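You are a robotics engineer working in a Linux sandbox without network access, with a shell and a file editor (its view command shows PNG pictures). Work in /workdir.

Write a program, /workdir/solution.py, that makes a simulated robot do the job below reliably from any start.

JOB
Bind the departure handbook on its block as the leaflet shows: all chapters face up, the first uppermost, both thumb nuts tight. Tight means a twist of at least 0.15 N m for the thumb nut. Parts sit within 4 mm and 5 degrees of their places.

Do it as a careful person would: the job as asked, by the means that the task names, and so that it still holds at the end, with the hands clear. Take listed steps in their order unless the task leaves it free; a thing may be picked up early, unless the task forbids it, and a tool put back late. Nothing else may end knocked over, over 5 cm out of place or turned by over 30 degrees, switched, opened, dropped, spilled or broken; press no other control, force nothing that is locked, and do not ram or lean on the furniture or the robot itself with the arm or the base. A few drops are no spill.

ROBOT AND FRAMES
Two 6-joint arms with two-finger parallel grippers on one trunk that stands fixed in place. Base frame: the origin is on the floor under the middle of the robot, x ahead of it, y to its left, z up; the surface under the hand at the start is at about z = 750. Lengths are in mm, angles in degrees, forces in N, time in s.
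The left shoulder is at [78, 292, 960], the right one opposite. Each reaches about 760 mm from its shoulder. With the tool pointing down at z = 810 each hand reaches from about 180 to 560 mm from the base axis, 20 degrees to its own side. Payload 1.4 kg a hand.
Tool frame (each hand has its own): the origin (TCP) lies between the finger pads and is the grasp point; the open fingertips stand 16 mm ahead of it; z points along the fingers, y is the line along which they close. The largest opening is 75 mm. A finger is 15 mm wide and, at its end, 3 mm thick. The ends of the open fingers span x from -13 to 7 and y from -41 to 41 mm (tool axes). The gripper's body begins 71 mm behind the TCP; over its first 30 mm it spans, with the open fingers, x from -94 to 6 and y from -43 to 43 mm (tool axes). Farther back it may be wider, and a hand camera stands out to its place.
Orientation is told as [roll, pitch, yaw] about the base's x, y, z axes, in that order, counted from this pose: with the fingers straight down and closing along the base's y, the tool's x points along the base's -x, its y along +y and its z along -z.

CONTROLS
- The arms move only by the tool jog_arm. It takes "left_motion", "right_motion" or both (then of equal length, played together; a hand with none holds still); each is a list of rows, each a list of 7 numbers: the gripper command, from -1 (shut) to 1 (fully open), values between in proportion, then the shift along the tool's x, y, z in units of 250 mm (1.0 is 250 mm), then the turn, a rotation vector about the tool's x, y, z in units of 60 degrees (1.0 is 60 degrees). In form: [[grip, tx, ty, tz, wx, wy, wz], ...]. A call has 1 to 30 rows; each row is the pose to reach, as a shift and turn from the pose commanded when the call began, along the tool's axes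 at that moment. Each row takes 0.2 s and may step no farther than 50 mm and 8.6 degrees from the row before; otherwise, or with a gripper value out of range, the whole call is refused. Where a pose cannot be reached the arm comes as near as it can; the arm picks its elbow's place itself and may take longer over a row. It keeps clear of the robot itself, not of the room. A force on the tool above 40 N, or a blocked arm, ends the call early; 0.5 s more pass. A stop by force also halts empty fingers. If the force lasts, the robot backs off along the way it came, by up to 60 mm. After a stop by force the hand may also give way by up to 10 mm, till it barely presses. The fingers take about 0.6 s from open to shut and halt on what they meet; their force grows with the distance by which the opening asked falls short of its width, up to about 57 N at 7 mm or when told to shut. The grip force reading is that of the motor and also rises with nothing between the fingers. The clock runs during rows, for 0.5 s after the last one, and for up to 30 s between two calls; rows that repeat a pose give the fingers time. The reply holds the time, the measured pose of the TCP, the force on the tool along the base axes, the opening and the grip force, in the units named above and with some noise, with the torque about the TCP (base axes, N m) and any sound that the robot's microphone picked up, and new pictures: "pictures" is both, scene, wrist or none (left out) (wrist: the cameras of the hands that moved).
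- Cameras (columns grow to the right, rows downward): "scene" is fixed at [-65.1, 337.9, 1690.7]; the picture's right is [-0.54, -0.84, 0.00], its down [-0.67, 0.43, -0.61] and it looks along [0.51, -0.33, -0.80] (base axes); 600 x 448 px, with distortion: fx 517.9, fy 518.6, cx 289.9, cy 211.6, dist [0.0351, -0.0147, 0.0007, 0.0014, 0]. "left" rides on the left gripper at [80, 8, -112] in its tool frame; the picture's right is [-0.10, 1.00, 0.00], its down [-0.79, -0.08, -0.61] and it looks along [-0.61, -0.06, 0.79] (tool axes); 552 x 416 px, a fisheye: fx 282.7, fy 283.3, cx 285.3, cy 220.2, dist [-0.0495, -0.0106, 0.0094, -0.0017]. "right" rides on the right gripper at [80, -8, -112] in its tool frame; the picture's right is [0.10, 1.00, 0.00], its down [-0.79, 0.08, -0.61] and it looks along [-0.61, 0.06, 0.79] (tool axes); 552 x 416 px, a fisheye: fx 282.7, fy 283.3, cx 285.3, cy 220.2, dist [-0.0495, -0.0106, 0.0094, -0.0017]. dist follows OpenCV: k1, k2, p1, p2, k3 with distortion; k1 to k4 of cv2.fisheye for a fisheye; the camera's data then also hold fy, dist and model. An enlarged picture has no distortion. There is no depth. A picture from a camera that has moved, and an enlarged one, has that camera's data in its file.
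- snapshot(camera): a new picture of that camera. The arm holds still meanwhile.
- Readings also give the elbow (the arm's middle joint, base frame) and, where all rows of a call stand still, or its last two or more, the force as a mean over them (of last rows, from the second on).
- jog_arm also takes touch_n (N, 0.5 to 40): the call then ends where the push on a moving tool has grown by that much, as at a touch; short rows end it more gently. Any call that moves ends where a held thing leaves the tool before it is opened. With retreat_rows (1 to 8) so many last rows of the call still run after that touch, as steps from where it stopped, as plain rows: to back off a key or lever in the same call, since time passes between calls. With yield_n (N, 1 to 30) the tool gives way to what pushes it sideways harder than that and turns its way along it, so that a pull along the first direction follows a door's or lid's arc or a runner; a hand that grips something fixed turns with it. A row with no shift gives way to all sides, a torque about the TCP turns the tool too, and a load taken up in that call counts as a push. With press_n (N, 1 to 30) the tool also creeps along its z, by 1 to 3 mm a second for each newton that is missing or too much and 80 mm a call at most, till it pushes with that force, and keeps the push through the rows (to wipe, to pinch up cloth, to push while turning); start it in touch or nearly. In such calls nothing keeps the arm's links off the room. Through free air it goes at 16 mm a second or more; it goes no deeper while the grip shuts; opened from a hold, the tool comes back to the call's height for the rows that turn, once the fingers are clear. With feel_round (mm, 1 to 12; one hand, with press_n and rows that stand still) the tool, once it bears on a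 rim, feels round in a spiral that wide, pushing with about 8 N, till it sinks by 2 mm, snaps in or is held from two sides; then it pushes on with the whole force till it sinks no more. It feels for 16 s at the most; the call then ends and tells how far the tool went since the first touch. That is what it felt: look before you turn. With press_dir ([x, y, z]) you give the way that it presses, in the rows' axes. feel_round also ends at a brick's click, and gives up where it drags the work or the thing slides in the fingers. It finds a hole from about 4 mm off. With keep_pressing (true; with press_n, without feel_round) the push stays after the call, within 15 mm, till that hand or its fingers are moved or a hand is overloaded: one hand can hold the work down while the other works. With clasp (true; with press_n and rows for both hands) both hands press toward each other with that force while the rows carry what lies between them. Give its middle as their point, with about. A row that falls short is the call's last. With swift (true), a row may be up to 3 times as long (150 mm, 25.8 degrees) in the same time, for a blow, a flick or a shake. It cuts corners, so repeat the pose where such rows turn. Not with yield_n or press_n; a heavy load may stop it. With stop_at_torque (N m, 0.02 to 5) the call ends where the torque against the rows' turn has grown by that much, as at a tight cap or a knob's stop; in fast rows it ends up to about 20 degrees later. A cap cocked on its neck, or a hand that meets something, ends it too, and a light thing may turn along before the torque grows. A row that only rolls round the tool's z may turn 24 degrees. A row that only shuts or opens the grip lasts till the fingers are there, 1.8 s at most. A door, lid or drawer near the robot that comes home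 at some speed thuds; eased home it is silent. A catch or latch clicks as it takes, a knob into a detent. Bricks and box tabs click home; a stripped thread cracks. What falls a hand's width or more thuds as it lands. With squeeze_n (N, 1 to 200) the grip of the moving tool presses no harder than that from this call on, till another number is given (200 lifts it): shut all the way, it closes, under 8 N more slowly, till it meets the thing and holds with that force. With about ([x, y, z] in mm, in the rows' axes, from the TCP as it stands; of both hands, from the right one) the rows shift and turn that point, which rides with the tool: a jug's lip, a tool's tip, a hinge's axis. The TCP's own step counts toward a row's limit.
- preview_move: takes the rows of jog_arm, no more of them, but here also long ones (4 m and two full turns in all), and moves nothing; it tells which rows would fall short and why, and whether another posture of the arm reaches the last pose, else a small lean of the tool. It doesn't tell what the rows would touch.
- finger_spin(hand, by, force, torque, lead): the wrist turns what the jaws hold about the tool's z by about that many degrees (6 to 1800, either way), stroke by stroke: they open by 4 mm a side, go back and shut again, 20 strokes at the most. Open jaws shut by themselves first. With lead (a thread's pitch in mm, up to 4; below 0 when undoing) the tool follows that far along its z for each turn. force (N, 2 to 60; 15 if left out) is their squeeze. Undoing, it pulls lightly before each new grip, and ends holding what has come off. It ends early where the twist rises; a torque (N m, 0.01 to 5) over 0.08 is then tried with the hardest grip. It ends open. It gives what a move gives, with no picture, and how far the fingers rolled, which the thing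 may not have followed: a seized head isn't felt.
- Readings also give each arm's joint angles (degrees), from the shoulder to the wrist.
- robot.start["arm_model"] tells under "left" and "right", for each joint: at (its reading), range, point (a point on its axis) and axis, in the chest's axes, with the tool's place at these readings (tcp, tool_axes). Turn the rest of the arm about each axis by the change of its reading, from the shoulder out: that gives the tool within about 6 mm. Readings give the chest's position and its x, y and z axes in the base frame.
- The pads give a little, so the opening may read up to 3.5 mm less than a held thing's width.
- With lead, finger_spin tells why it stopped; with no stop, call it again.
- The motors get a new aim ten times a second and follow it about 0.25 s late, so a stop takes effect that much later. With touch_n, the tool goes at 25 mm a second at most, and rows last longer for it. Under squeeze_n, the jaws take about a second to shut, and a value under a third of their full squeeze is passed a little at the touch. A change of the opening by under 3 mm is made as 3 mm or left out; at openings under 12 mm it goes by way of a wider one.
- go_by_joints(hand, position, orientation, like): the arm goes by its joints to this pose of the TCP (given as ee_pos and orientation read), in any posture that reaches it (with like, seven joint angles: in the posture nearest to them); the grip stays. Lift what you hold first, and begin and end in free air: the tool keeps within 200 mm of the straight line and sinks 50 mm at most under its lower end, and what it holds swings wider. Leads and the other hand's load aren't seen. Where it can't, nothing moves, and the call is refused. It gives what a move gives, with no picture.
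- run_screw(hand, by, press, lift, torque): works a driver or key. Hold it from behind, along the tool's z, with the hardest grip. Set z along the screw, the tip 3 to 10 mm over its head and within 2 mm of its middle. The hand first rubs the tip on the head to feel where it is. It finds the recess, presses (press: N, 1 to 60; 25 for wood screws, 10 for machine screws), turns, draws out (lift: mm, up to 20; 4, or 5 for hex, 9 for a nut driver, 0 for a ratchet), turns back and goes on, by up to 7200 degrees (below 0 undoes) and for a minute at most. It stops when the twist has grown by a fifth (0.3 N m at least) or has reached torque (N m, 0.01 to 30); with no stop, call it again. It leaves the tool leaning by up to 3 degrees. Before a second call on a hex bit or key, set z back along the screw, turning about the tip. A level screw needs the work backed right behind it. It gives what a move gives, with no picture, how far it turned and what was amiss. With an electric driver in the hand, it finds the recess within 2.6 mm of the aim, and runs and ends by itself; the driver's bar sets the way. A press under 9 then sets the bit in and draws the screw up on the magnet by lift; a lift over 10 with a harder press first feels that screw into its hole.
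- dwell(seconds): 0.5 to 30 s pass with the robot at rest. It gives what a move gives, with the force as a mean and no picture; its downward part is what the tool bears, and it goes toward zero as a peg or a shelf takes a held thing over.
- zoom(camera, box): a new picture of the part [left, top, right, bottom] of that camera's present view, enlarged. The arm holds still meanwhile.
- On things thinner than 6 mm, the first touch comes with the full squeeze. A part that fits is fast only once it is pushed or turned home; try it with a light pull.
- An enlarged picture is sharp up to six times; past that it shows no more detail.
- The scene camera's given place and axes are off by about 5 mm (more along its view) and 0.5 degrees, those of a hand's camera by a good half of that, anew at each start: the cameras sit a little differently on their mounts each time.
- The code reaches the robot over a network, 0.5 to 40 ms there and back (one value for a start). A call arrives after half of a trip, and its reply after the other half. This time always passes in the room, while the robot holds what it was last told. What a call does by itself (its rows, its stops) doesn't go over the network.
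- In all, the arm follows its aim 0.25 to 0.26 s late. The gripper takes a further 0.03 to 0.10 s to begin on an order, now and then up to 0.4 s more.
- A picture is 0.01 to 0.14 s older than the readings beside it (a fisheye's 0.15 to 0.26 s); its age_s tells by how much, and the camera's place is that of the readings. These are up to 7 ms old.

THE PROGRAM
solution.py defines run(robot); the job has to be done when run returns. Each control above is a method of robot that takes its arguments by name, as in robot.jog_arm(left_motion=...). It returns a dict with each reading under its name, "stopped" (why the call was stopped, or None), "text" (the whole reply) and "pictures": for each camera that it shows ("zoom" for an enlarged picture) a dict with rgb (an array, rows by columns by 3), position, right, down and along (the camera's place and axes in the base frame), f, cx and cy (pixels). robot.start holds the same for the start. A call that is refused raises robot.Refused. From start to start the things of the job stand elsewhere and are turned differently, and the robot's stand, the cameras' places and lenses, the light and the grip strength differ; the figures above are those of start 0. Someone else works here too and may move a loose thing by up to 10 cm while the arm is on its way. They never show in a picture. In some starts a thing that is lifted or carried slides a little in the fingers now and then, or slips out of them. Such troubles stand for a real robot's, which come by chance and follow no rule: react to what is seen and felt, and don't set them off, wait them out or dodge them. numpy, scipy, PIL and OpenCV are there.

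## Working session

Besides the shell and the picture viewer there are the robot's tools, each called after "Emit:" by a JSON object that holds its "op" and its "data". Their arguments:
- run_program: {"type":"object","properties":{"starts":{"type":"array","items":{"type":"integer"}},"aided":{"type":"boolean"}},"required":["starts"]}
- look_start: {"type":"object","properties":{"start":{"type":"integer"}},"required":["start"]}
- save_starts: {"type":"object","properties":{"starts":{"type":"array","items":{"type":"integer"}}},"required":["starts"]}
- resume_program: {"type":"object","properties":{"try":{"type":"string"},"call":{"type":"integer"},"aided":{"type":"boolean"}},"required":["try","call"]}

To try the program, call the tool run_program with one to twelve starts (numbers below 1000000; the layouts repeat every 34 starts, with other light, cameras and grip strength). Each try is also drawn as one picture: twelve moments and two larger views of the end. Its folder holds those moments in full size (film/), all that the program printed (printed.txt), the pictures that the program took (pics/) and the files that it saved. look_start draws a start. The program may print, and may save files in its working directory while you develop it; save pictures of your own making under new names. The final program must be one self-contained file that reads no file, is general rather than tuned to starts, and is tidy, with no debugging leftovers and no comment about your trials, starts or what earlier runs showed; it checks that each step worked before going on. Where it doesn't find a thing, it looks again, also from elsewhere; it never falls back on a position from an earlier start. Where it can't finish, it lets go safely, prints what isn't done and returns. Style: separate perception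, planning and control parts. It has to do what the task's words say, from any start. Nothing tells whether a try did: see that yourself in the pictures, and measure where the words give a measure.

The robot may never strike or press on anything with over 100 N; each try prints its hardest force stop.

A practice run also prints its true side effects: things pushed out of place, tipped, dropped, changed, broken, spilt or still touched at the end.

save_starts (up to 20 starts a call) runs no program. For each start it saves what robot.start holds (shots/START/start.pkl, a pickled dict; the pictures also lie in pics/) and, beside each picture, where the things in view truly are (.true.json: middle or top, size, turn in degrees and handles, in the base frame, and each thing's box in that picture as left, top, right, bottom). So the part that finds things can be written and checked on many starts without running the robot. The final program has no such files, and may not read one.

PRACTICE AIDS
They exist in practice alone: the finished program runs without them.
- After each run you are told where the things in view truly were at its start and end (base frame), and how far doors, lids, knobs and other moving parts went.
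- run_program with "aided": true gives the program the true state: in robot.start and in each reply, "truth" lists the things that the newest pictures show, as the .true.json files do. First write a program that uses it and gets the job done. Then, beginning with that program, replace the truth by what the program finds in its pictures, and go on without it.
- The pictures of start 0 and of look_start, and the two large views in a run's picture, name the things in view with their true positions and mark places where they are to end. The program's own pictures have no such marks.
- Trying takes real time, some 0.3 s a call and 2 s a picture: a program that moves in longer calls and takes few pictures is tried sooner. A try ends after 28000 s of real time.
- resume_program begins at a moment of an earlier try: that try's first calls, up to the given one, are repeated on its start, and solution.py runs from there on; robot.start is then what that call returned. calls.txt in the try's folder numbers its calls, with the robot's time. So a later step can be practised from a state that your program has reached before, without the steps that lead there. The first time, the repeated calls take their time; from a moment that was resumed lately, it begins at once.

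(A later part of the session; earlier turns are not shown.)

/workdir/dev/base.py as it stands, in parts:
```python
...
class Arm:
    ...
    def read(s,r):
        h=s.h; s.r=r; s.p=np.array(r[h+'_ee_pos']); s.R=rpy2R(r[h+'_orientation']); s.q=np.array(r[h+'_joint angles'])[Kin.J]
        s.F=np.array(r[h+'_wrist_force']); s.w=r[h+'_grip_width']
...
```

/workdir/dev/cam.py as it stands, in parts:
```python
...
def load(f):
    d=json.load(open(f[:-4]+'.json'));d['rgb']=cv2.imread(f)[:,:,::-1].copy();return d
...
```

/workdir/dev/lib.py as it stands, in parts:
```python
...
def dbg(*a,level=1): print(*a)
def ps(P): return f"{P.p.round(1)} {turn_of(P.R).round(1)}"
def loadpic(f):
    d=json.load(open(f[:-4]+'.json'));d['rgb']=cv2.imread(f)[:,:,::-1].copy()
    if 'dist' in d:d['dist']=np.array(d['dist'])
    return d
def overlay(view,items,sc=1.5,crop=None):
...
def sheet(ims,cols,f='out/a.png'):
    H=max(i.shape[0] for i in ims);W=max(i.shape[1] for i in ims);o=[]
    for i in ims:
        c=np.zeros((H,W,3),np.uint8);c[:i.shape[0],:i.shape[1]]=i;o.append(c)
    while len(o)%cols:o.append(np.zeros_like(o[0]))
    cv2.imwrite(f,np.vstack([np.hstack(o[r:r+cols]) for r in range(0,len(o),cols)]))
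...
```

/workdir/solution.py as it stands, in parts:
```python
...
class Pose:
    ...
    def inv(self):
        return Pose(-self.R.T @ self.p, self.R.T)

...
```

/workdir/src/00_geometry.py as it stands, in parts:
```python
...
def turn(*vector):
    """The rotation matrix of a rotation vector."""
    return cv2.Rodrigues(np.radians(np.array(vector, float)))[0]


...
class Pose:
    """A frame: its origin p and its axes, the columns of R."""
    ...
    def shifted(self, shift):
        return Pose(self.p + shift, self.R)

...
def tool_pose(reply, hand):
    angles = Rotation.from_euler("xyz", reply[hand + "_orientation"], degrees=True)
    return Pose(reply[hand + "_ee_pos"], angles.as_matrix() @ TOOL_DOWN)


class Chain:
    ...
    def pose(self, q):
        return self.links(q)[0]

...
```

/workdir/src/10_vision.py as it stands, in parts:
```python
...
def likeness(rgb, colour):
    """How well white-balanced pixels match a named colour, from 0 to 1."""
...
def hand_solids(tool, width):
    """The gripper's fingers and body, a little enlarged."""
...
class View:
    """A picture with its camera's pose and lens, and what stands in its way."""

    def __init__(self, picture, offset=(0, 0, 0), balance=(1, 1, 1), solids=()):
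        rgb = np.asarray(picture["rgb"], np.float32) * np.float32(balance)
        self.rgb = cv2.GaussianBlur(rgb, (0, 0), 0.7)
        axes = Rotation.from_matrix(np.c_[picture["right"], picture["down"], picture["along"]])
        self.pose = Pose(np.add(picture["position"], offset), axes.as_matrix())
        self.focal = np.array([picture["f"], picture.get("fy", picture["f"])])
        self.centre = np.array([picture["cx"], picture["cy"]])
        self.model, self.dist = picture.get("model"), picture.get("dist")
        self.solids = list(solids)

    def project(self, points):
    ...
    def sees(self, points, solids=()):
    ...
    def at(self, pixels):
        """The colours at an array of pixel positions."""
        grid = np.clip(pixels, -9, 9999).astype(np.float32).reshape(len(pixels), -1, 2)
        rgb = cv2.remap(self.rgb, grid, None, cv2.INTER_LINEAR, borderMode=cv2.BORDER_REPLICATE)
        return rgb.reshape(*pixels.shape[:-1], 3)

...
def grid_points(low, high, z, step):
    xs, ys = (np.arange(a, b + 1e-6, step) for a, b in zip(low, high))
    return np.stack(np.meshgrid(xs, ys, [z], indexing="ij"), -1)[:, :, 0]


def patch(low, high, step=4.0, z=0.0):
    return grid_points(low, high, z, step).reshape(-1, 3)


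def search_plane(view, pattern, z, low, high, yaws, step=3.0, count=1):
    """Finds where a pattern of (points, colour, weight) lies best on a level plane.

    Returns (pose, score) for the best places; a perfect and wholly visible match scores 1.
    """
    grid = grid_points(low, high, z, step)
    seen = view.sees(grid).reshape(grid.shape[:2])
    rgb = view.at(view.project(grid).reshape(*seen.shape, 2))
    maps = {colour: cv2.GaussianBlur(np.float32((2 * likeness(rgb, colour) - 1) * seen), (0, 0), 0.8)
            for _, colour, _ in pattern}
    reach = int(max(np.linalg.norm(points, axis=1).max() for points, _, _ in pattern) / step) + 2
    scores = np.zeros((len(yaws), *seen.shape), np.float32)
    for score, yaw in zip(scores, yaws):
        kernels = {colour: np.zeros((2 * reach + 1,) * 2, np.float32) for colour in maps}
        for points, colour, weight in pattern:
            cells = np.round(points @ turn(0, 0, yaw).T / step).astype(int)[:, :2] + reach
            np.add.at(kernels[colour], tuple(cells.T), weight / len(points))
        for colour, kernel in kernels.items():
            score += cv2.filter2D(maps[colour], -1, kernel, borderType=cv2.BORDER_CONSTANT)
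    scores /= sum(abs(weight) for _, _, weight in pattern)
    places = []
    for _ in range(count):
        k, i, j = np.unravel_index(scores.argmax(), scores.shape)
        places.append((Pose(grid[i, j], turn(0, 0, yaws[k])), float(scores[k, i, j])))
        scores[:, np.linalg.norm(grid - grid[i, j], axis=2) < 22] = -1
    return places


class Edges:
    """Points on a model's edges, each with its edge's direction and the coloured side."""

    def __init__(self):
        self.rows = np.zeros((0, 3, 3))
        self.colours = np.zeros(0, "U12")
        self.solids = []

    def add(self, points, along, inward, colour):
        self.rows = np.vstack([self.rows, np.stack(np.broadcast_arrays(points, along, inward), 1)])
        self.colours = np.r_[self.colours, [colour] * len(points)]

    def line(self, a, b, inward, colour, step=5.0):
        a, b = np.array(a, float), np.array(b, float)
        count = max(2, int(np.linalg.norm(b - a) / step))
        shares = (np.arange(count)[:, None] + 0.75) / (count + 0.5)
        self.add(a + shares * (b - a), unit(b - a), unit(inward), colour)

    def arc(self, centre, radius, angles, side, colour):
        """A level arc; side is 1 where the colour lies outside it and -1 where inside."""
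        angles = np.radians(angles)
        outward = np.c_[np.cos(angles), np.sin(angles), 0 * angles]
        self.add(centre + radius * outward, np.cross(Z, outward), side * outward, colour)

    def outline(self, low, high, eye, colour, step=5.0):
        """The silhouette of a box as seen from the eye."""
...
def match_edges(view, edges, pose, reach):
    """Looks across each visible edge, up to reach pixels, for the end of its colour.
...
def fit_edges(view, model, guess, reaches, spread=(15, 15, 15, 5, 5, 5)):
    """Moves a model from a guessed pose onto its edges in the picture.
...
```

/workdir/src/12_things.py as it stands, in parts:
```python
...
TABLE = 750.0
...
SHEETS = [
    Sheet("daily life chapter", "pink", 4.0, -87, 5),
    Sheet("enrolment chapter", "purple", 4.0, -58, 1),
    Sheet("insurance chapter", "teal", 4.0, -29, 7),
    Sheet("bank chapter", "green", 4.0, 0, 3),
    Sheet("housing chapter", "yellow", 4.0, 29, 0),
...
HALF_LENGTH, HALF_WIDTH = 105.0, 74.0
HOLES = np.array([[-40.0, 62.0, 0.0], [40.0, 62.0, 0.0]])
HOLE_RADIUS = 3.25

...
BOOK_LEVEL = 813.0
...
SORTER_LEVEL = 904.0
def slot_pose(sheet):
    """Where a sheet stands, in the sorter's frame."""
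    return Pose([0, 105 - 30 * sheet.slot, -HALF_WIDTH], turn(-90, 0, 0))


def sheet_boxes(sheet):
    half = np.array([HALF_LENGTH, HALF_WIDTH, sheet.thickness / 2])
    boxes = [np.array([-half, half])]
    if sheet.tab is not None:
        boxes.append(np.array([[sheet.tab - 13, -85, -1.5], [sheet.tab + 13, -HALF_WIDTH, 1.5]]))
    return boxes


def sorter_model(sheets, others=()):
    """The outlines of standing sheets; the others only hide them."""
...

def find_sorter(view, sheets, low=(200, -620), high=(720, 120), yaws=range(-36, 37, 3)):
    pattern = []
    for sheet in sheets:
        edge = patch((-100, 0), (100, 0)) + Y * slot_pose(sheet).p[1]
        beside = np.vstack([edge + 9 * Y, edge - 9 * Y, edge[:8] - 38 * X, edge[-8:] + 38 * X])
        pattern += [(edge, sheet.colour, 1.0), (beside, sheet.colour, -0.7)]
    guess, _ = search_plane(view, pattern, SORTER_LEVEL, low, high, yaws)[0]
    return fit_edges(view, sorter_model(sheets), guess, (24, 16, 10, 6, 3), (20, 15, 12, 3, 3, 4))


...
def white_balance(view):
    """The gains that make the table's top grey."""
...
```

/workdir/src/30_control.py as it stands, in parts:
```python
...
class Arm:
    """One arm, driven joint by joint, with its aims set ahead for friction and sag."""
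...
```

View /workdir/out/a.png

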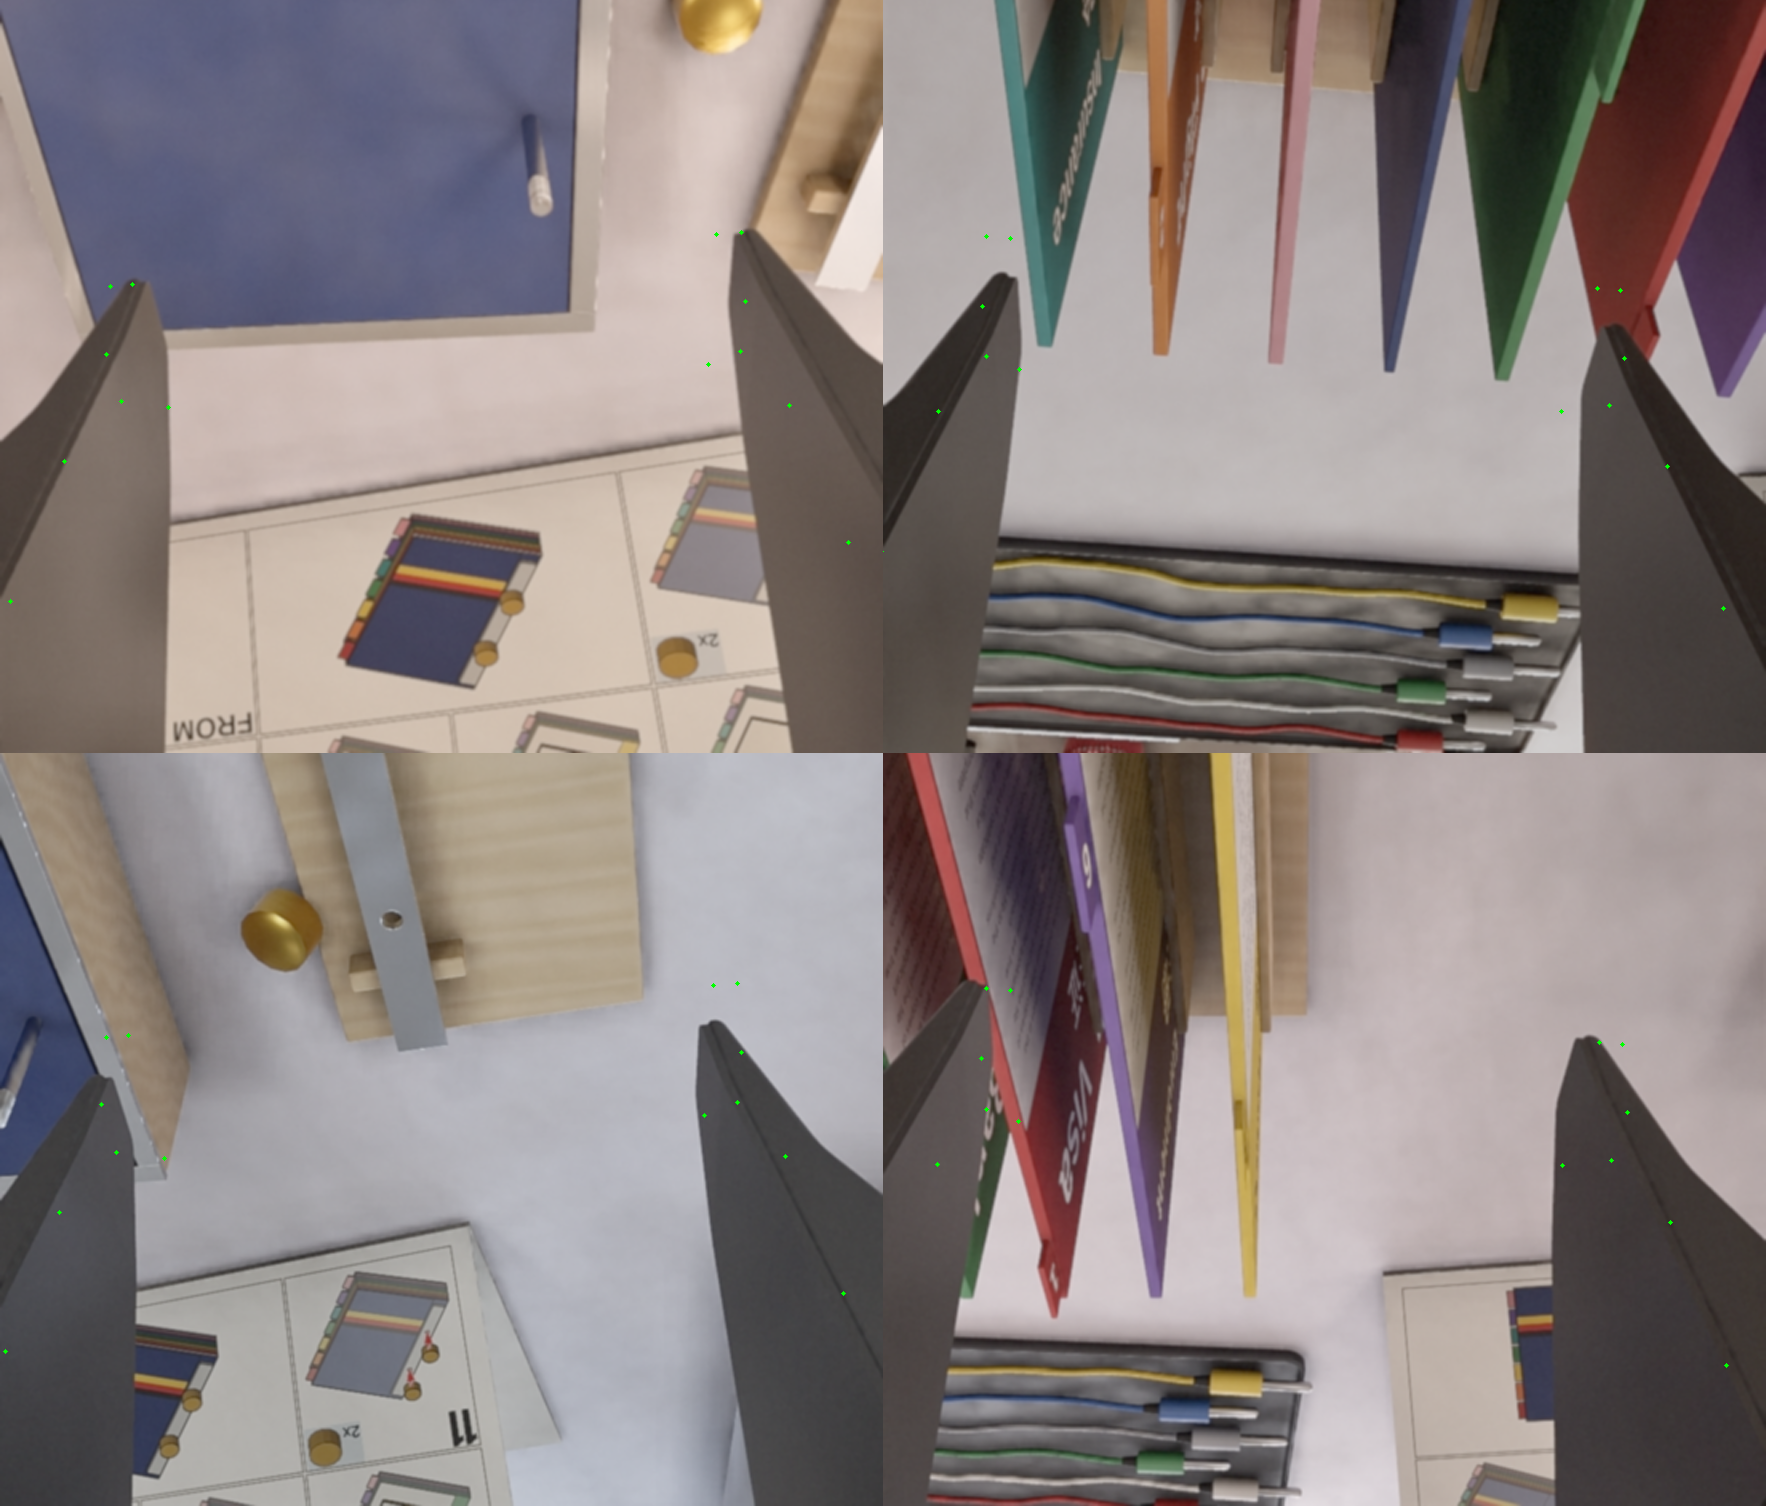

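```bash
cd /workdir && cat > dev/t5.py <<'E'
exec(open('dev/lib.py').read())
V=[]
for st in range(34):
    s=pickle.load(open(f'shots/{st}/start.pkl','rb'))
    for h in('left','right'):
        tool=tool_pose(s,h);sol=hand_solids(tool,75);v=View(s['pictures'][h],balance=white_balance(View(s['pictures'][h],solids=sol)));V.append((st,h,tool,v,s[h+'_grip_width']))
F=[(t,1) for _,_,t,_,_ in V];mean=np.zeros(3)
GI=np.stack(np.meshgrid(np.arange(-50,15,.1),[0],np.arange(-45,25,.1),indexing='ij'),-1)[:,0]
GO=np.stack(np.meshgrid([5],np.arange(-5,30,.1),np.arange(-45,25,.1),indexing='ij'),-1)[0]
def fm(poly,w):
    e=Edges()
    for sd in(-1,1):
        pts=(poly+Y*w/2)*[1,sd,1]
        for p,q,n in zip(pts,pts[1:],[Y*sd,Y*sd,-Z,-Y*sd,-Y*sd]):e.line(p,q,n,'black',2 if n[2]==0 else 1)
    return lambda eye:e
for it in range(4):
    M=[np.median([likeness(v.at(v.project(f@((G+Y*w/2)*[1,sd,1]-mean)).reshape(*G.shape[:2],2)),'black') if 0 else v.at(v.project(f@((G+Y*w/2)*[1,sd,1]-mean)).reshape(*G.shape[:2],2)).mean(2) for (st,h,t,v,w),(f,q) in zip(V,F) for sd in(-1,1)],0) for G in(GI,GO)]
    th=(np.percentile(M[0],10)+np.percentile(M[0],90))/2
    xin=lambda z:GI[np.argmax(M[0][:,int((z+45)*10)]<th),0,0]
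    ztop=lambda x:GI[0,np.flatnonzero(M[0][int((x+50)*10)]<th)[-1],2]
    yout=lambda z:GO[np.flatnonzero(M[1][:,int((z+45)*10)]<th)[-1],0,1]
    print('in',[(z,round(xin(z),1).item()) for z in(-30,-20,-10,0,5,10,12,14)]);print('top',[(x,round(ztop(x),1).item()) for x in(-8,-6,-4,-2,0,2,3,4)]);print('out',[(z,round(yout(z),1).item()) for z in(-40,-30,-20,-15,-10,0,10,13)], 'apex',GO[0,np.flatnonzero(M[1][65]<th)[-1],2])
    ap=GO[0,np.flatnonzero(M[1][65]<th)[-1],2]
    poly=np.array([[xin(-25),0,-25],[xin(12)+2,0,ztop(-3)],[4,0,ztop(2)],[5,yout(10)-.9,ap],[5,yout(-14),-14],[5,yout(-40),-40]])
    F=[fit_edges(v,fm(poly,w),tool,(16,10,6,4),(3,3,3,.3,.3,.3)) for st,h,tool,v,w in V]
    off=np.array([(tool.inv@f).p for (st,h,tool,v,w),(f,q) in zip(V,F)]);mean=off.mean(0);print(poly.tolist(),mean,off.std(0),np.percentile([q for f,q in F],[0,10,50]))
sheet([overlay(v,[(fm(poly,w),f)],2.5,(tool.p,(600,260))) for (st,h,tool,v,w),(f,q) in list(zip(V,F))[:6]],2)
print([(st,h,round(q,2),o.round(1)) for (st,h,*_),(f,q),o in zip(V,F,off) if q<.8])
E
python3 dev/t5.py | tail -5
```

```text
in [(-30, -50.0), (-20, -32.2), (-10, -25.7), (0, -19.7), (5, -16.3), (10, -11.7), (12, -9.9), (14, -8.4)]
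top [(-8, 14.1), (-6, 15.5), (-4, 15.7), (-2, 15.6), (0, 15.7), (2, 15.7), (3, 15.8), (4, 15.1)]
out [(-40, 20.7), (-30, 17.0), (-20, 18.3), (-15, 26.2), (-10, 29.1), (0, 29.9), (10, 5.7), (13, 5.1)] apex 16.20000000000087
[[-35.09999999999979, 0.0, -25.0], [-7.89999999999943, 0.0, 15.700000000000863], [4.0, 0.0, 15.700000000000863], [5.0, 4.799999999999962, 16.20000000000087], [5.0, 21.599999999999905, -14.0], [5.0, 20.69999999999991, -40.0]] [-1.76 -0.57 -3.86] [2.34 1.85 2.88] [0.37 0.47 0.5 ]
[(0, 'left', 0.52, array([ 0.1,  2.3, -7.8])), (0, 'right', 0.53, array([-0.6, -2.3, -6.7])), (1, 'left', 0.49, array([ 1. , -2.2, -5.5])), (1, 'right', 0.48, array([-1.7, -4.2, -5.9])), (2, 'left', 0.52, array([-1.3,  2. , -4.8])), (2, 'right', 0.48, array([-1.7,  0.7, -1.7])), (3, 'left', 0.48, array([-7.2, -2.8,  0.4])), (3, 'right', 0.5, array([-5.2, -0.6,  1.2])), (4, 'left', 0.48, array([-1.8,  2.7, -7.8])), (4, 'right', 0.47, array([-4.5, -1. , -0.4])), (5, 'left', 0.51, array([-0.5,  1.5, -5.6])), (5, 'right', 0.52, array([ 2.2,  0. , -6.5])), (6, 'left', 0.51, array([ 1.1,  0.5, -6.6])), (6, 'right', 0.48, array([ 0.6,  0.8, -4.1])), (7, 'left', 0.5, array([-1.2, -0.9, -5.8])), (7, 'right', 0.51, array([-4.1,  1.2,  0.2])), (8, 'left', 0.51, array([-2.3, -0.2, -4.1])), (8, 'right', 0.49, array([ 0.1,  0.2, -4.8])), (9, 'left', 0.52, array([ 1.1, -1.2, -7.6])), (9, 'right', 0.48, array([-5.2,  0.8, -3.3])), (10, 'left', 0.5, array([ 1.1,  0.5, -8. ])), (10, 'right', 0.48, array([-2.7, -4.4, -3.8])), (11, 'left', 0.49, array([-2.8, -2.6, -4.5])), (11, 'right', 0.52, array([-0.3, -3.5, -0.5])), (12, 'left', 0.5, array([-1.3, -2.3, -6.6])), (12, 'right', 0.52, array([-3.3,  1.7, -1.5])), (13, 'left', 0.5, array([-2.4, -2.3, -2.6])), (13, 'right', 0.5, array([-5.1,  2.1,  1.5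])), (14, 'left', 0.53, array([-5.6, -1.2, -0.8])), (14, 'right', 0.37, array([-1.9, -2.9, -9. ])), (15, 'left', 0.48, array([-2.8, -6.9, -1.7])), (15, 'right', 0.5, array([-7.9,  0.7,  1.4])), (16, 'left', 0.52, array([-8.2, -1.6,  4.8])), (16, 'right', 0.48, array([-3.8,  1. , -1.6])), (17, 'left', 0.45, array([-0.4,  1.8, -8. ])), (17, 'right', 0.48, array([-0.1, -1.8, -6.6])), (18, 'left', 0.52, array([-3. , -2. , -5.1])), (18, 'right', 0.52, array([-1.5,  0.7, -5. ])), (19, 'left', 0.53, array([-1.8, -0.3, -1.8])), (19, 'right', 0.58, array([ 2.2,  0.7, -2.4])), (20, 'left', 0.52, array([-4. , -1.8, -3.2])), (20, 'right', 0.52, array([ 1.1, -0.3, -4.4])), (21, 'left', 0.53, array([-1.7, -1.7, -4.4])), (21, 'right', 0.43, array([-1.4, -1.9, -6.5])), (22, 'left', 0.52, array([-0.3, -0.2, -5.7])), (22, 'right', 0.45, array([-1.9, -1.7, -4.6])), (23, 'left', 0.48, array([-0.7,  1.6, -6.6])), (23, 'right', 0.37, array([-1.4, -0.5, -2.6])), (24, 'left', 0.53, array([-3.4,  1.5, -4.4])), (24, 'right', 0.53, array([-2.3,  1.1, -2.7])), (25, 'left', 0.54, array([-1.8,  0.4, -2.8])), (25, 'right', 0.49, array([ 0.1, -2.4, -1.3])), (26, 'left', 0.54, array([ 0.9,  0.1, -7.8])), (26, 'right', 0.48, array([-2. , -2. , -2.6])), (27, 'left', 0.52, array([-0.5, -1.4, -5.7])), (27, 'right', 0.51, array([ 1.2, -1.8, -5.1])), (28, 'left', 0.52, array([ 0.9, -2.2, -6.8])), (28, 'right', 0.47, array([-6.2, -1.4,  1.6])), (29, 'left', 0.52, array([-3.7,  0.3, -3. ])), (29, 'right', 0.48, array([-3.6,  0.8, -0.5])), (30, 'left', 0.5, array([-0.1,  1.2, -4.7])), (30, 'right', 0.48, array([-2.9,  0. , -0.7])), (31, 'left', 0.56, array([ 1.9, -1.3, -6.7])), (31, 'right', 0.51, array([-0.8,  2.4, -2. ])), (32, 'left', 0.52, array([-1. , -2.3, -5.6])), (32, 'right', 0.5, array([-2.9,  1.5, -1.8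])), (33, 'left', 0.51, array([ 0.9,  0.5, -7.8])), (33, 'right', 0.56, array([-1.6, -2.3, -4.8]))]
```

View /workdir/out/a.png

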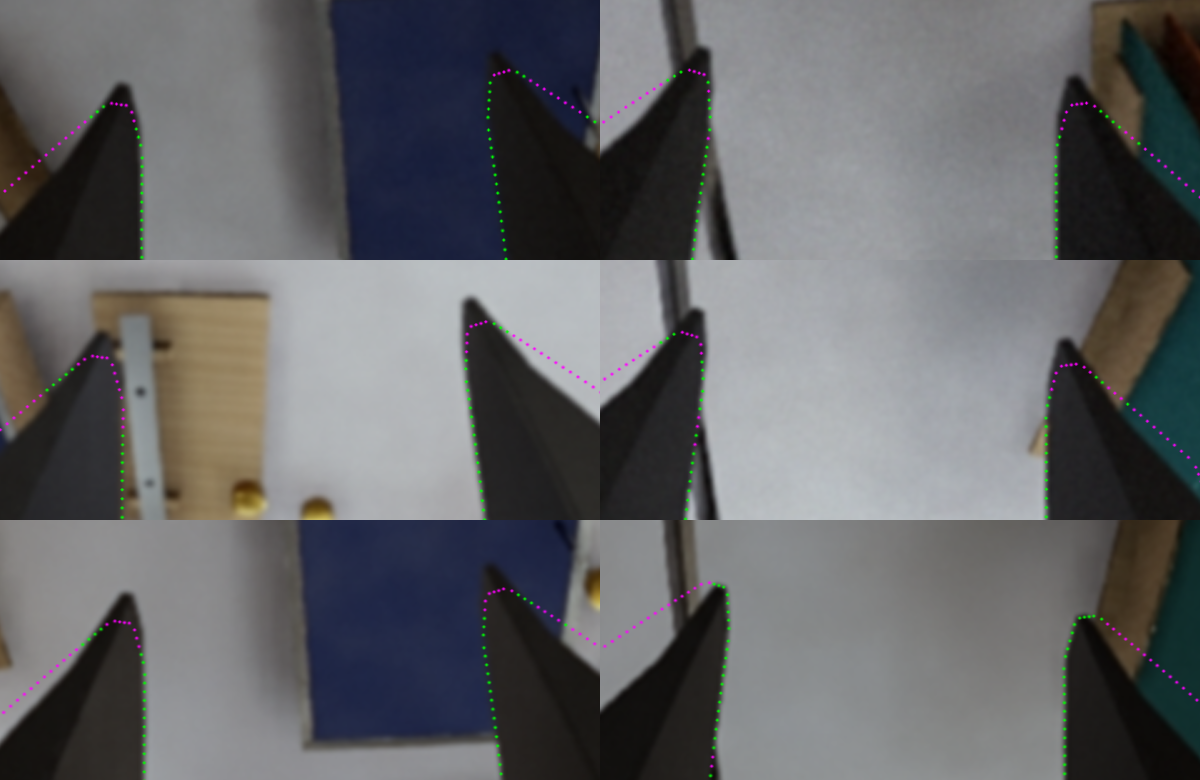

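```bash
cd /workdir && cat > dev/t5.py <<'E'
exec(open('dev/lib.py').read())
from scipy.optimize import least_squares
V=[]
for st in range(34):
    s=pickle.load(open(f'shots/{st}/start.pkl','rb'))
    for h in('left','right'):
        tool=tool_pose(s,h);sol=hand_solids(tool,75);v=View(s['pictures'][h],balance=white_balance(View(s['pictures'][h],solids=sol)));V.append((st,h,tool,v,s[h+'_grip_width']))
def poly(P): return np.array([[P[0],0,-25],[P[1],0,P[2]],[P[3],0,P[2]],[P[3],P[4],P[2]],[P[8],P[5],P[6]],[P[9],P[7],-40]])
def fm(P,w):
    e=Edges()
    for sd in(-1,1):
        pts=(poly(P)+Y*w/2)*[1,sd,1]
        for p,q,n,k in zip(pts,pts[1:],[Y*sd,Y*sd,-Z,-Y*sd,-Y*sd],[16,6,3,14,10]):e.line(p,q,n,'black',np.linalg.norm(p-q)/(k+.5))
    return lambda eye:e
P=np.array([-33,-6,16,5,3,8.8,-13.5,20,5,5]);P0=P.copy()
for it in range(4):
    F=[fit_edges(v,fm(P,w),tool,(16,10,6,4),(3,3,3,.3,.3,.3)) for st,h,tool,v,w in V]
    off=np.array([(tool.inv@f).p for (st,h,tool,v,w),(f,q) in zip(V,F)]);mean=off.mean(0);print(P,mean,off.std(0),np.percentile([q for f,q in F],[0,10,50]))
    M=[match_edges(v,fm(P,w)(0),f,5) for (st,h,tool,v,w),(f,q) in zip(V,F)]
    def res(P):
        pts=fm(P,74.9)(0).rows[:,0]-mean
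        return np.concatenate([((v.project(f@pts)-m[1])*m[2]).sum(1)*m[3] for (st,h,tool,v,w),(f,q),m in zip(V,F,M)]+[(P-P0)*1.0])
    r=least_squares(res,P,loss='cauchy',f_scale=.5,diff_step=1e-3);P=r.x;print(np.median(abs(r.fun)))
sheet([overlay(v,[(fm(P,w),f)],2.5,(tool.p,(600,260))) for (st,h,tool,v,w),(f,q) in list(zip(V,F))[:4]],2)
print(poly(P).round(1).tolist(),[(st,h,round(q,2)) for (st,h,*_),(f,q),o in zip(V,F,off) if q<.8])
E
python3 dev/t5.py | tail -9
```

```text
[-33.   -6.   16.    5.    3.    8.8 -13.5  20.    5.    5. ] [-0.04 -0.52 -0.26] [2.43 1.85 2.91] [0.74 0.87 0.95]
0.5243599688226961
[-34.26  -4.87  13.09   6.56   2.67   8.16 -11.9   20.03   5.34   5.22] [-0.73 -0.52  1.23] [2.47 1.87 3.09] [0.82 0.89 0.97]
0.5213744163064011
[-34.57  -5.1   13.05   6.59   2.67   8.47 -11.18  20.46   4.84   4.89] [-0.73 -0.52  1.15] [2.47 1.87 3.05] [0.81 0.88 0.96]
0.5309824179654641
[-34.42  -5.37  13.04   6.59   2.66   8.65 -10.77  20.89   4.54   4.51] [-0.71 -0.52  1.12] [2.47 1.87 3.05] [0.8  0.88 0.96]
0.5317803152996197
[[-34.4, 0.0, -25.0], [-5.5, 0.0, 13.0], [6.6, 0.0, 13.0], [6.6, 2.7, 13.0], [4.4, 8.7, -10.6], [4.2, 21.3, -40.0]] [(25, 'right', 0.8)]
```

View /workdir/out/a.png

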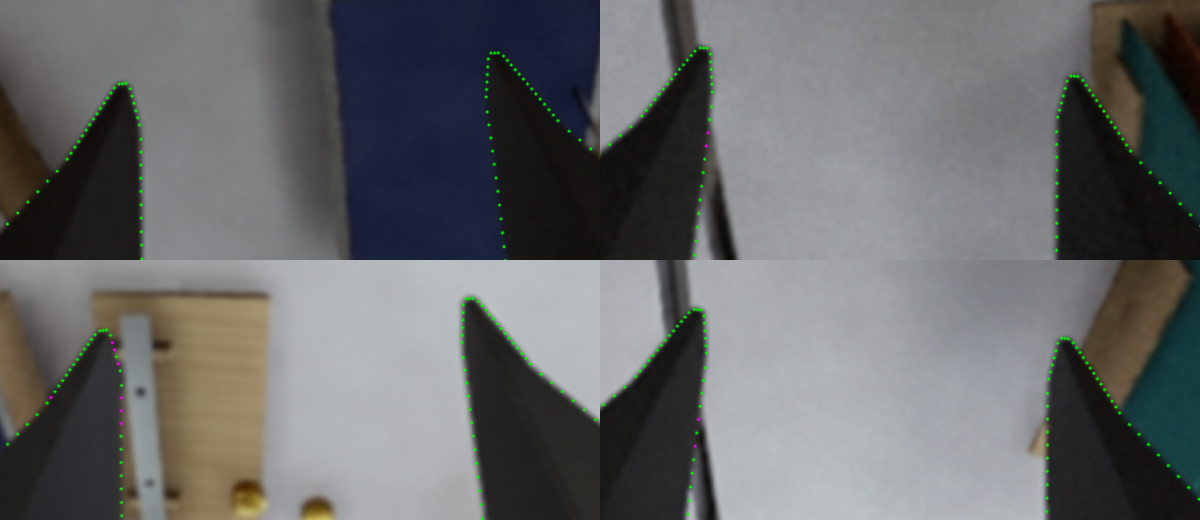

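```bash
cd /workdir && sed -i 's/\[\[P\[0\],0,-25\],\[P\[1\],0,P\[2\]\],\[P\[3\],0,P\[2\]\]/[[P[0],P[10],-25],[P[1],P[11],P[2]],[P[3],P[12],P[2]]/; s/P=np.array(\[-33,-6,16,5,3,8.8,-13.5,20,5,5\])/P=np.array([-34,-6,14.5,6,3,8.8,-12,20,5,5,.1,.1,.1])/; s/diff_step=1e-3/jac="3-point"/' dev/t5.py && python3 dev/t5.py | tail -5
```

```text
[-42.5   -6.39  16.52   4.6    3.74   8.46 -11.26  20.6    4.87   4.72   1.35   1.01   1.12] [-0.71 -0.5   1.19] [2.49 1.94 3.08] [0.78 0.88 0.94]
0.4539975540616231
[-46.05  -7.57  17.96   3.75   4.2    8.91 -10.21  21.26   4.11   4.18   2.23   1.41   1.57] [-0.7  -0.49  1.16] [2.52 1.98 3.12] [0.8  0.88 0.95]
0.4542612256368512
[[-49.6, 3.0, -25.0], [-8.7, 1.9, 19.5], [2.9, 2.0, 19.5], [2.9, 4.7, 19.5], [3.4, 9.3, -9.2], [3.4, 22.1, -40.0]] [(19, 'right', 0.8)]
```

```bash
cd /workdir && sed -i 's/;print(P,mean,off.std/;mean[1]=0;print(P,mean,off.std/; s/\[(P-P0)\*1.0\]/[(P-P0)*np.r_[[1]*10,100,100,100]]/; s/,\.1,\.1,\.1\])/,0,0,0])/' dev/t5.py && python3 dev/t5.py | tail -5
```

```text
[-41.16  -7.01  14.27   5.91   2.66   7.39 -12.5   19.27   5.95   5.55   1.57   0.     0.  ] [-0.06  0.    0.11] [2.47 1.87 3.15] [0.79 0.9  0.97]
0.11554717830049047
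[-41.49  -7.08  14.27   5.91   2.66   7.43 -12.4   19.2    5.89   5.63   1.67   0.     0.  ] [-0.07  0.    0.12] [2.47 1.87 3.15] [0.79 0.9  0.96]
0.11497405394389824
[[-41.7, 1.7, -25.0], [-7.1, 0.0, 14.3], [5.9, 0.0, 14.3], [5.9, 2.7, 14.3], [5.8, 7.5, -12.3], [5.6, 19.2, -40.0]] [(25, 'right', 0.79)]
```

```bash
cd /workdir
python3 - <<'E'
s=open('src/10_vision.py').read()
a=s.index('    def __init__(self, picture, offset');b=s.index('        self.focal')
s=s[:a]+'''    def __init__(self, picture, correction=Pose(), balance=(1, 1, 1), solids=()):
        rgb = np.asarray(picture["rgb"], np.float32) * np.float32(balance)
        self.rgb = cv2.GaussianBlur(rgb, (0, 0), 0.7)
        axes = Rotation.from_matrix(np.c_[picture["right"], picture["down"], picture["along"]])
        self.pose = correction @ Pose(picture["position"], axes.as_matrix())
'''+s[b:]
a=s.index('def search_plane');b=s.index('class Edges')
s=s[:a]+'''def search_plane(view, pattern, frame, extent, yaws, step=3.0, count=1):
    """Finds where a pattern of (points, colour, weight) lies best in a frame's xy plane.

    Returns (pose, score) for the best places; a perfect and wholly visible match scores 1.
    """
    reach = int(max(np.linalg.norm(points, axis=1).max() for points, _, _ in pattern) / step) + 2
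    half = (np.ceil(np.divide(extent, step)) + reach) * step
    grid = frame @ grid_points(-half, half, 0, step)
    seen = view.sees(grid).reshape(grid.shape[:2])
    rgb = view.at(view.project(grid).reshape(*seen.shape, 2))
    maps = {colour: cv2.GaussianBlur(np.float32((2 * likeness(rgb, colour) - 1) * seen), (0, 0), 0.6)
            for _, colour, _ in pattern}
    scores = np.zeros((len(yaws), *seen.shape), np.float32)
    for score, yaw in zip(scores, yaws):
        kernels = {colour: np.zeros((2 * reach + 1,) * 2, np.float32) for colour in maps}
        for points, colour, weight in pattern:
            cells = np.round(points @ turn(0, 0, yaw).T / step).astype(int)[:, :2] + reach
            np.add.at(kernels[colour], tuple(cells.T), weight / len(points))
        for colour, kernel in kernels.items():
            score += cv2.filter2D(maps[colour], -1, kernel, borderType=cv2.BORDER_CONSTANT)
    scores = scores[:, reach:-reach, reach:-reach] / sum(abs(weight) for _, _, weight in pattern)
    grid, places = grid[reach:-reach, reach:-reach], []
    for _ in range(count):
        k, i, j = np.unravel_index(scores.argmax(), scores.shape)
        places.append((Pose(grid[i, j], frame.R @ turn(0, 0, yaws[k])), float(scores[k, i, j])))
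        scores[:, np.linalg.norm(grid - grid[i, j], axis=2) < 22] = -1
    return places


def best_of(findings):
    """The best one of several (pose, score)."""
    return max(findings, key=lambda finding: finding[1])


'''+s[b:]
open('src/10_vision.py','w').write(s)

s=open('src/12_things.py').read()
s=s.replace('HOLE_RADIUS = 3.25','HOLE_RADIUS = 3.5\nPAGE_CORNER = (30.0, 50.0)    # where the white page meets the coloured header and spine band')
a=s.index('def find_sorter');
s=s[:a]+'''def find_sorter(view, sheets, near, extent=(260, 300)):
    pattern = []
    for sheet in sheets:
        edge = patch((-100, 0), (100, 0)) + Y * slot_pose(sheet).p[1]
        beside = np.vstack([edge + 9 * Y, edge - 9 * Y, edge[:8] - 38 * X, edge[-8:] + 38 * X])
        pattern += [(edge, sheet.colour, 1.0), (beside, sheet.colour, -0.7)]
    places = search_plane(view, pattern, Pose([*near[:2], SORTER_LEVEL]), extent, range(-36, 37, 3), count=3)
    model = sorter_model(sheets)
    return best_of(fit_edges(view, model, guess, (24, 16, 10, 6, 3), (20, 15, 12, 3, 3, 4))
                   for guess, _ in places)


def cover_model(eye):
    edges = Edges()
    edges.outline([-HALF_LENGTH, -HALF_WIDTH, -0.1], [HALF_LENGTH, HALF_WIDTH, 0], eye, "navy")
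    return edges


def find_book(view, near, extent=(260, 300)):
    """The bare back cover on its block."""
    guess, _ = search_plane(view, face_pattern(SHEETS[-1]), Pose([*near[:2], BOOK_LEVEL]), extent,
                            range(-30, 31, 5))[0]
    return fit_edges(view, cover_model, guess, (24, 14, 8, 4, 3), (15, 15, 12, 3, 3, 4))


def face_pattern(sheet):
    around = patch((-119, -88), (119, 88), 3)
    x, y = around[:, 0], around[:, 1]
    inside = (np.abs(x) < HALF_LENGTH) & (np.abs(y) < HALF_WIDTH)
    if sheet.tab is None:
        return [(around[inside], sheet.colour, 1.0), (around[~inside], sheet.colour, -0.7)]
    header, band = x > PAGE_CORNER[0], y > PAGE_CORNER[1]
    parts = [(inside & header, 1.0), (inside & band, 0.7), (inside & ~header & ~band, -0.7),
             (~inside, -1.0)]
    return [(around[part], sheet.colour, weight) for part, weight in parts]


def face_model(sheet):
    """The edges of a sheet that lies face up: outline, page and holes."""
    half, colour = sheet.thickness / 2, sheet.colour

    def model(eye):
        edges = Edges()
        edges.outline(*sheet_boxes(sheet)[0], eye, colour, 4.0)
        if sheet.tab is not None:
            edges.keep((edges.rows[:, 0, :2] > np.add(PAGE_CORNER, 1.5)).any(1))
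            corner = (*PAGE_CORNER, half)
            edges.line(corner, (-HALF_LENGTH, PAGE_CORNER[1], half), Y, colour)
            edges.line(corner, (PAGE_CORNER[0], -HALF_WIDTH, half), X, colour)
        for hole in HOLES:
            near = np.degrees(np.arctan2(*(eye - hole)[1::-1]))
            for side in (1, -1):
                angles = near + 90 - 90 * side + np.arange(-60, 61, 15)
                edges.arc(hole + side * half * Z, HOLE_RADIUS, angles, 1, colour)
        return edges

    return model


def find_face(view, sheet, guess, extent=(30, 30), levels=(-18, -9, 0, 9, 18)):
    """A sheet that lies or is held face up, near a guessed pose."""
    model, spread = face_model(sheet), (10, 10, 10, 4, 4, 3)
    found = fit_edges(view, model, guess, (12, 7, 4, 3), spread)
    if found[1] > 0.8:
        return found
    pattern = face_pattern(sheet)
    guess, _ = best_of(search_plane(view, pattern, guess.shifted(level * Z), extent, range(-12, 13, 3))[0]
                       for level in levels)
    return best_of([found, fit_edges(view, model, guess, (18, 12, 7, 4, 3), spread)])


# The outline of a finger as its camera sees it, from its inner face (tool axes).
FINGER = np.array([[-41.7, 1.7, -25], [-7.1, 0, 14.3], [5.9, 0, 14.3], [5.9, 2.7, 14.3],
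                   [5.8, 7.5, -12.3], [5.6, 19.2, -40]])


def find_fingers(view, tool, width):
    edges = Edges()
    for side in (-1, 1):
        corners = (FINGER + Y * width / 2) * [1, side, 1]
        for a, b, inward in zip(corners, corners[1:], [side * Y, side * Y, -Z, -side * Y, -side * Y]):
            edges.line(a, b, inward, "black", 2.0 if inward[1] else 0.8)
    return fit_edges(view, lambda eye: edges, tool, (16, 10, 6, 4), (3, 3, 3, 0.3, 0.3, 0.3))


def white_balance(view):
    """The gains that make the table's top grey."""
    points = patch((220, -500), (620, 560), 10, TABLE)
    rgb = view.at(view.project(points[view.sees(points)]))
    plain = rgb[(np.ptp(rgb, axis=1) < 0.3 * rgb.max(1)) & (rgb.mean(1) > 80)]
    return plain.mean() / np.median(plain, axis=0) if len(plain) > 50 else np.ones(3)


class Camera:
    """A hand's camera, with its colour cast and its true place on the gripper."""

    def __init__(self, robot, arm):
        self.robot, self.arm = robot, arm
        self.mount, self.balance = Pose(), np.ones(3)
        self.picture = robot.start["pictures"][arm.hand]
        self.place = arm.pose.inv @ self._view(self.picture).pose
        self.last = self._view(self.picture)

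    def _view(self, picture, solids=()):
        correction = self.arm.pose @ self.mount @ self.arm.reading.inv
        return View(picture, correction, self.balance, [*self.arm.solids(), *solids])

    def look(self, solids=()):
        self.picture = self.robot.snapshot(camera=self.arm.hand)["pictures"][self.arm.hand]
        self.last = self._view(self.picture, solids)
        keep(self.last) #DBG
        return self.last

    def close_up(self, points, margin=12):
        """An enlarged picture around points of the last view."""
        pixels = self.last.project(points)
        size = np.array(self.last.rgb.shape[1::-1])
        low = np.clip(pixels.min(0) - margin, 0, size - 2 * margin)
        high = np.clip(pixels.max(0) + margin, 2 * margin, size)
        reply = self.robot.zoom(camera=self.arm.hand, box=[int(v) for v in (*low, *high)])
        keep(self._view(reply["pictures"]["zoom"])) #DBG
        return self._view(reply["pictures"]["zoom"])

    def calibrate(self):
        """Takes the colour cast from the table and the mount's error from the open fingers."""
        self.balance = self.balance * white_balance(self.look())
        view = self._view(self.picture)
        view.solids = []
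        seen, support = find_fingers(view, self.arm.pose, self.arm.width)
        if support > 0.6:
            self.mount = seen.inv @ self.arm.pose @ self.mount
        dbg("calibrate", self.arm.hand, self.balance, ps(self.mount), support) #DBG
        self.last = self._view(self.picture)
        return self.last


'''
open('src/12_things.py','w').write(s)

s=open('src/10_vision.py').read()
s=s.replace('''    def line(self, a, b, inward''','''    def keep(self, chosen):
        self.rows, self.colours = self.rows[chosen], self.colours[chosen]

    def line(self, a, b, inward''')
open('src/10_vision.py','w').write(s)
E
cat > dev/t3.py <<'E'
exec(open('dev/lib.py').read())
sh=SHEETS[0];ims=[]
for st in (4,5):
    fs=sorted(glob.glob(f'runs/007_start{st}/pics/*'))
    l=[f for f in fs if f.endswith('left.png')];z=[f for f in fs if f.endswith('zoom.png')]
    bal=white_balance(View(loadpic(l[0])))
    v=View(loadpic(l[-1]),balance=bal)
    P,q=find_face(v,sh,Pose([*(v.pose.p[:2]-[0,75]),893],turn(-8,0,0)));print(ps(P),q)
    m=face_model(sh);ims.append(overlay(v,[(m,P)],2.5,(P@[0,35,0],(900,400))))
    pts,fo,nr,s=match_edges(v,m(P.inv@v.pose.p),P,3);r=((fo-v.project(P@pts))*nr).sum(1)
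    for n,k in dict(spine=pts[:,1]>73.9,top=pts[:,0]>104.9,bot=pts[:,0]<-104.9,band=pts[:,1]==PAGE_CORNER[1],head=pts[:,0]==PAGE_CORNER[0]).items():print(n,np.median(r[k]).round(2),end=' ')
    print(r[-36:].reshape(4,9).round(1))
sheet(ims,2)
E
python3 dev/t3.py
```

```text
[455.1 153.6 880. ] [-11.    5.   -6.6] 0.9659863945578231
spine -0.13 top -0.05 bot 0.9 band -0.54 head 0.48 [[-0.  -0.1 -0.  -0.1 -0.3 -0.1  0.1  0.2  0.4]
 [ 0.8  0.6  0.6  0.7  0.9  0.6  0.7  0.6  0.5]
 [ 1.5  1.6  1.5  1.5  1.2  1.1  0.9  0.6  0.3]
 [-0.7 -1.1 -1.5 -1.9 -1.6 -1.2 -0.6 -0.3  0.8]]
[395.7 229.7 907.3] [-10.5  -6.6   4.5] 0.9681528662420382
spine -0.16 top 0.07 bot 0.64 band -0.73 head 0.1 [[-0.7 -0.7 -0.7 -0.7 -0.5 -0.4 -0.4  0.   0.3]
 [-0.  -0.5 -0.9 -1.3 -1.6 -1.5 -1.5 -1.4 -1. ]
 [ 1.5  1.4  1.3  0.9  0.6  0.3  0.  -0.5 -0.6]
 [-1.5 -1.6 -1.6 -1.7 -1.4 -0.6  0.   0.5  1.1]]
```

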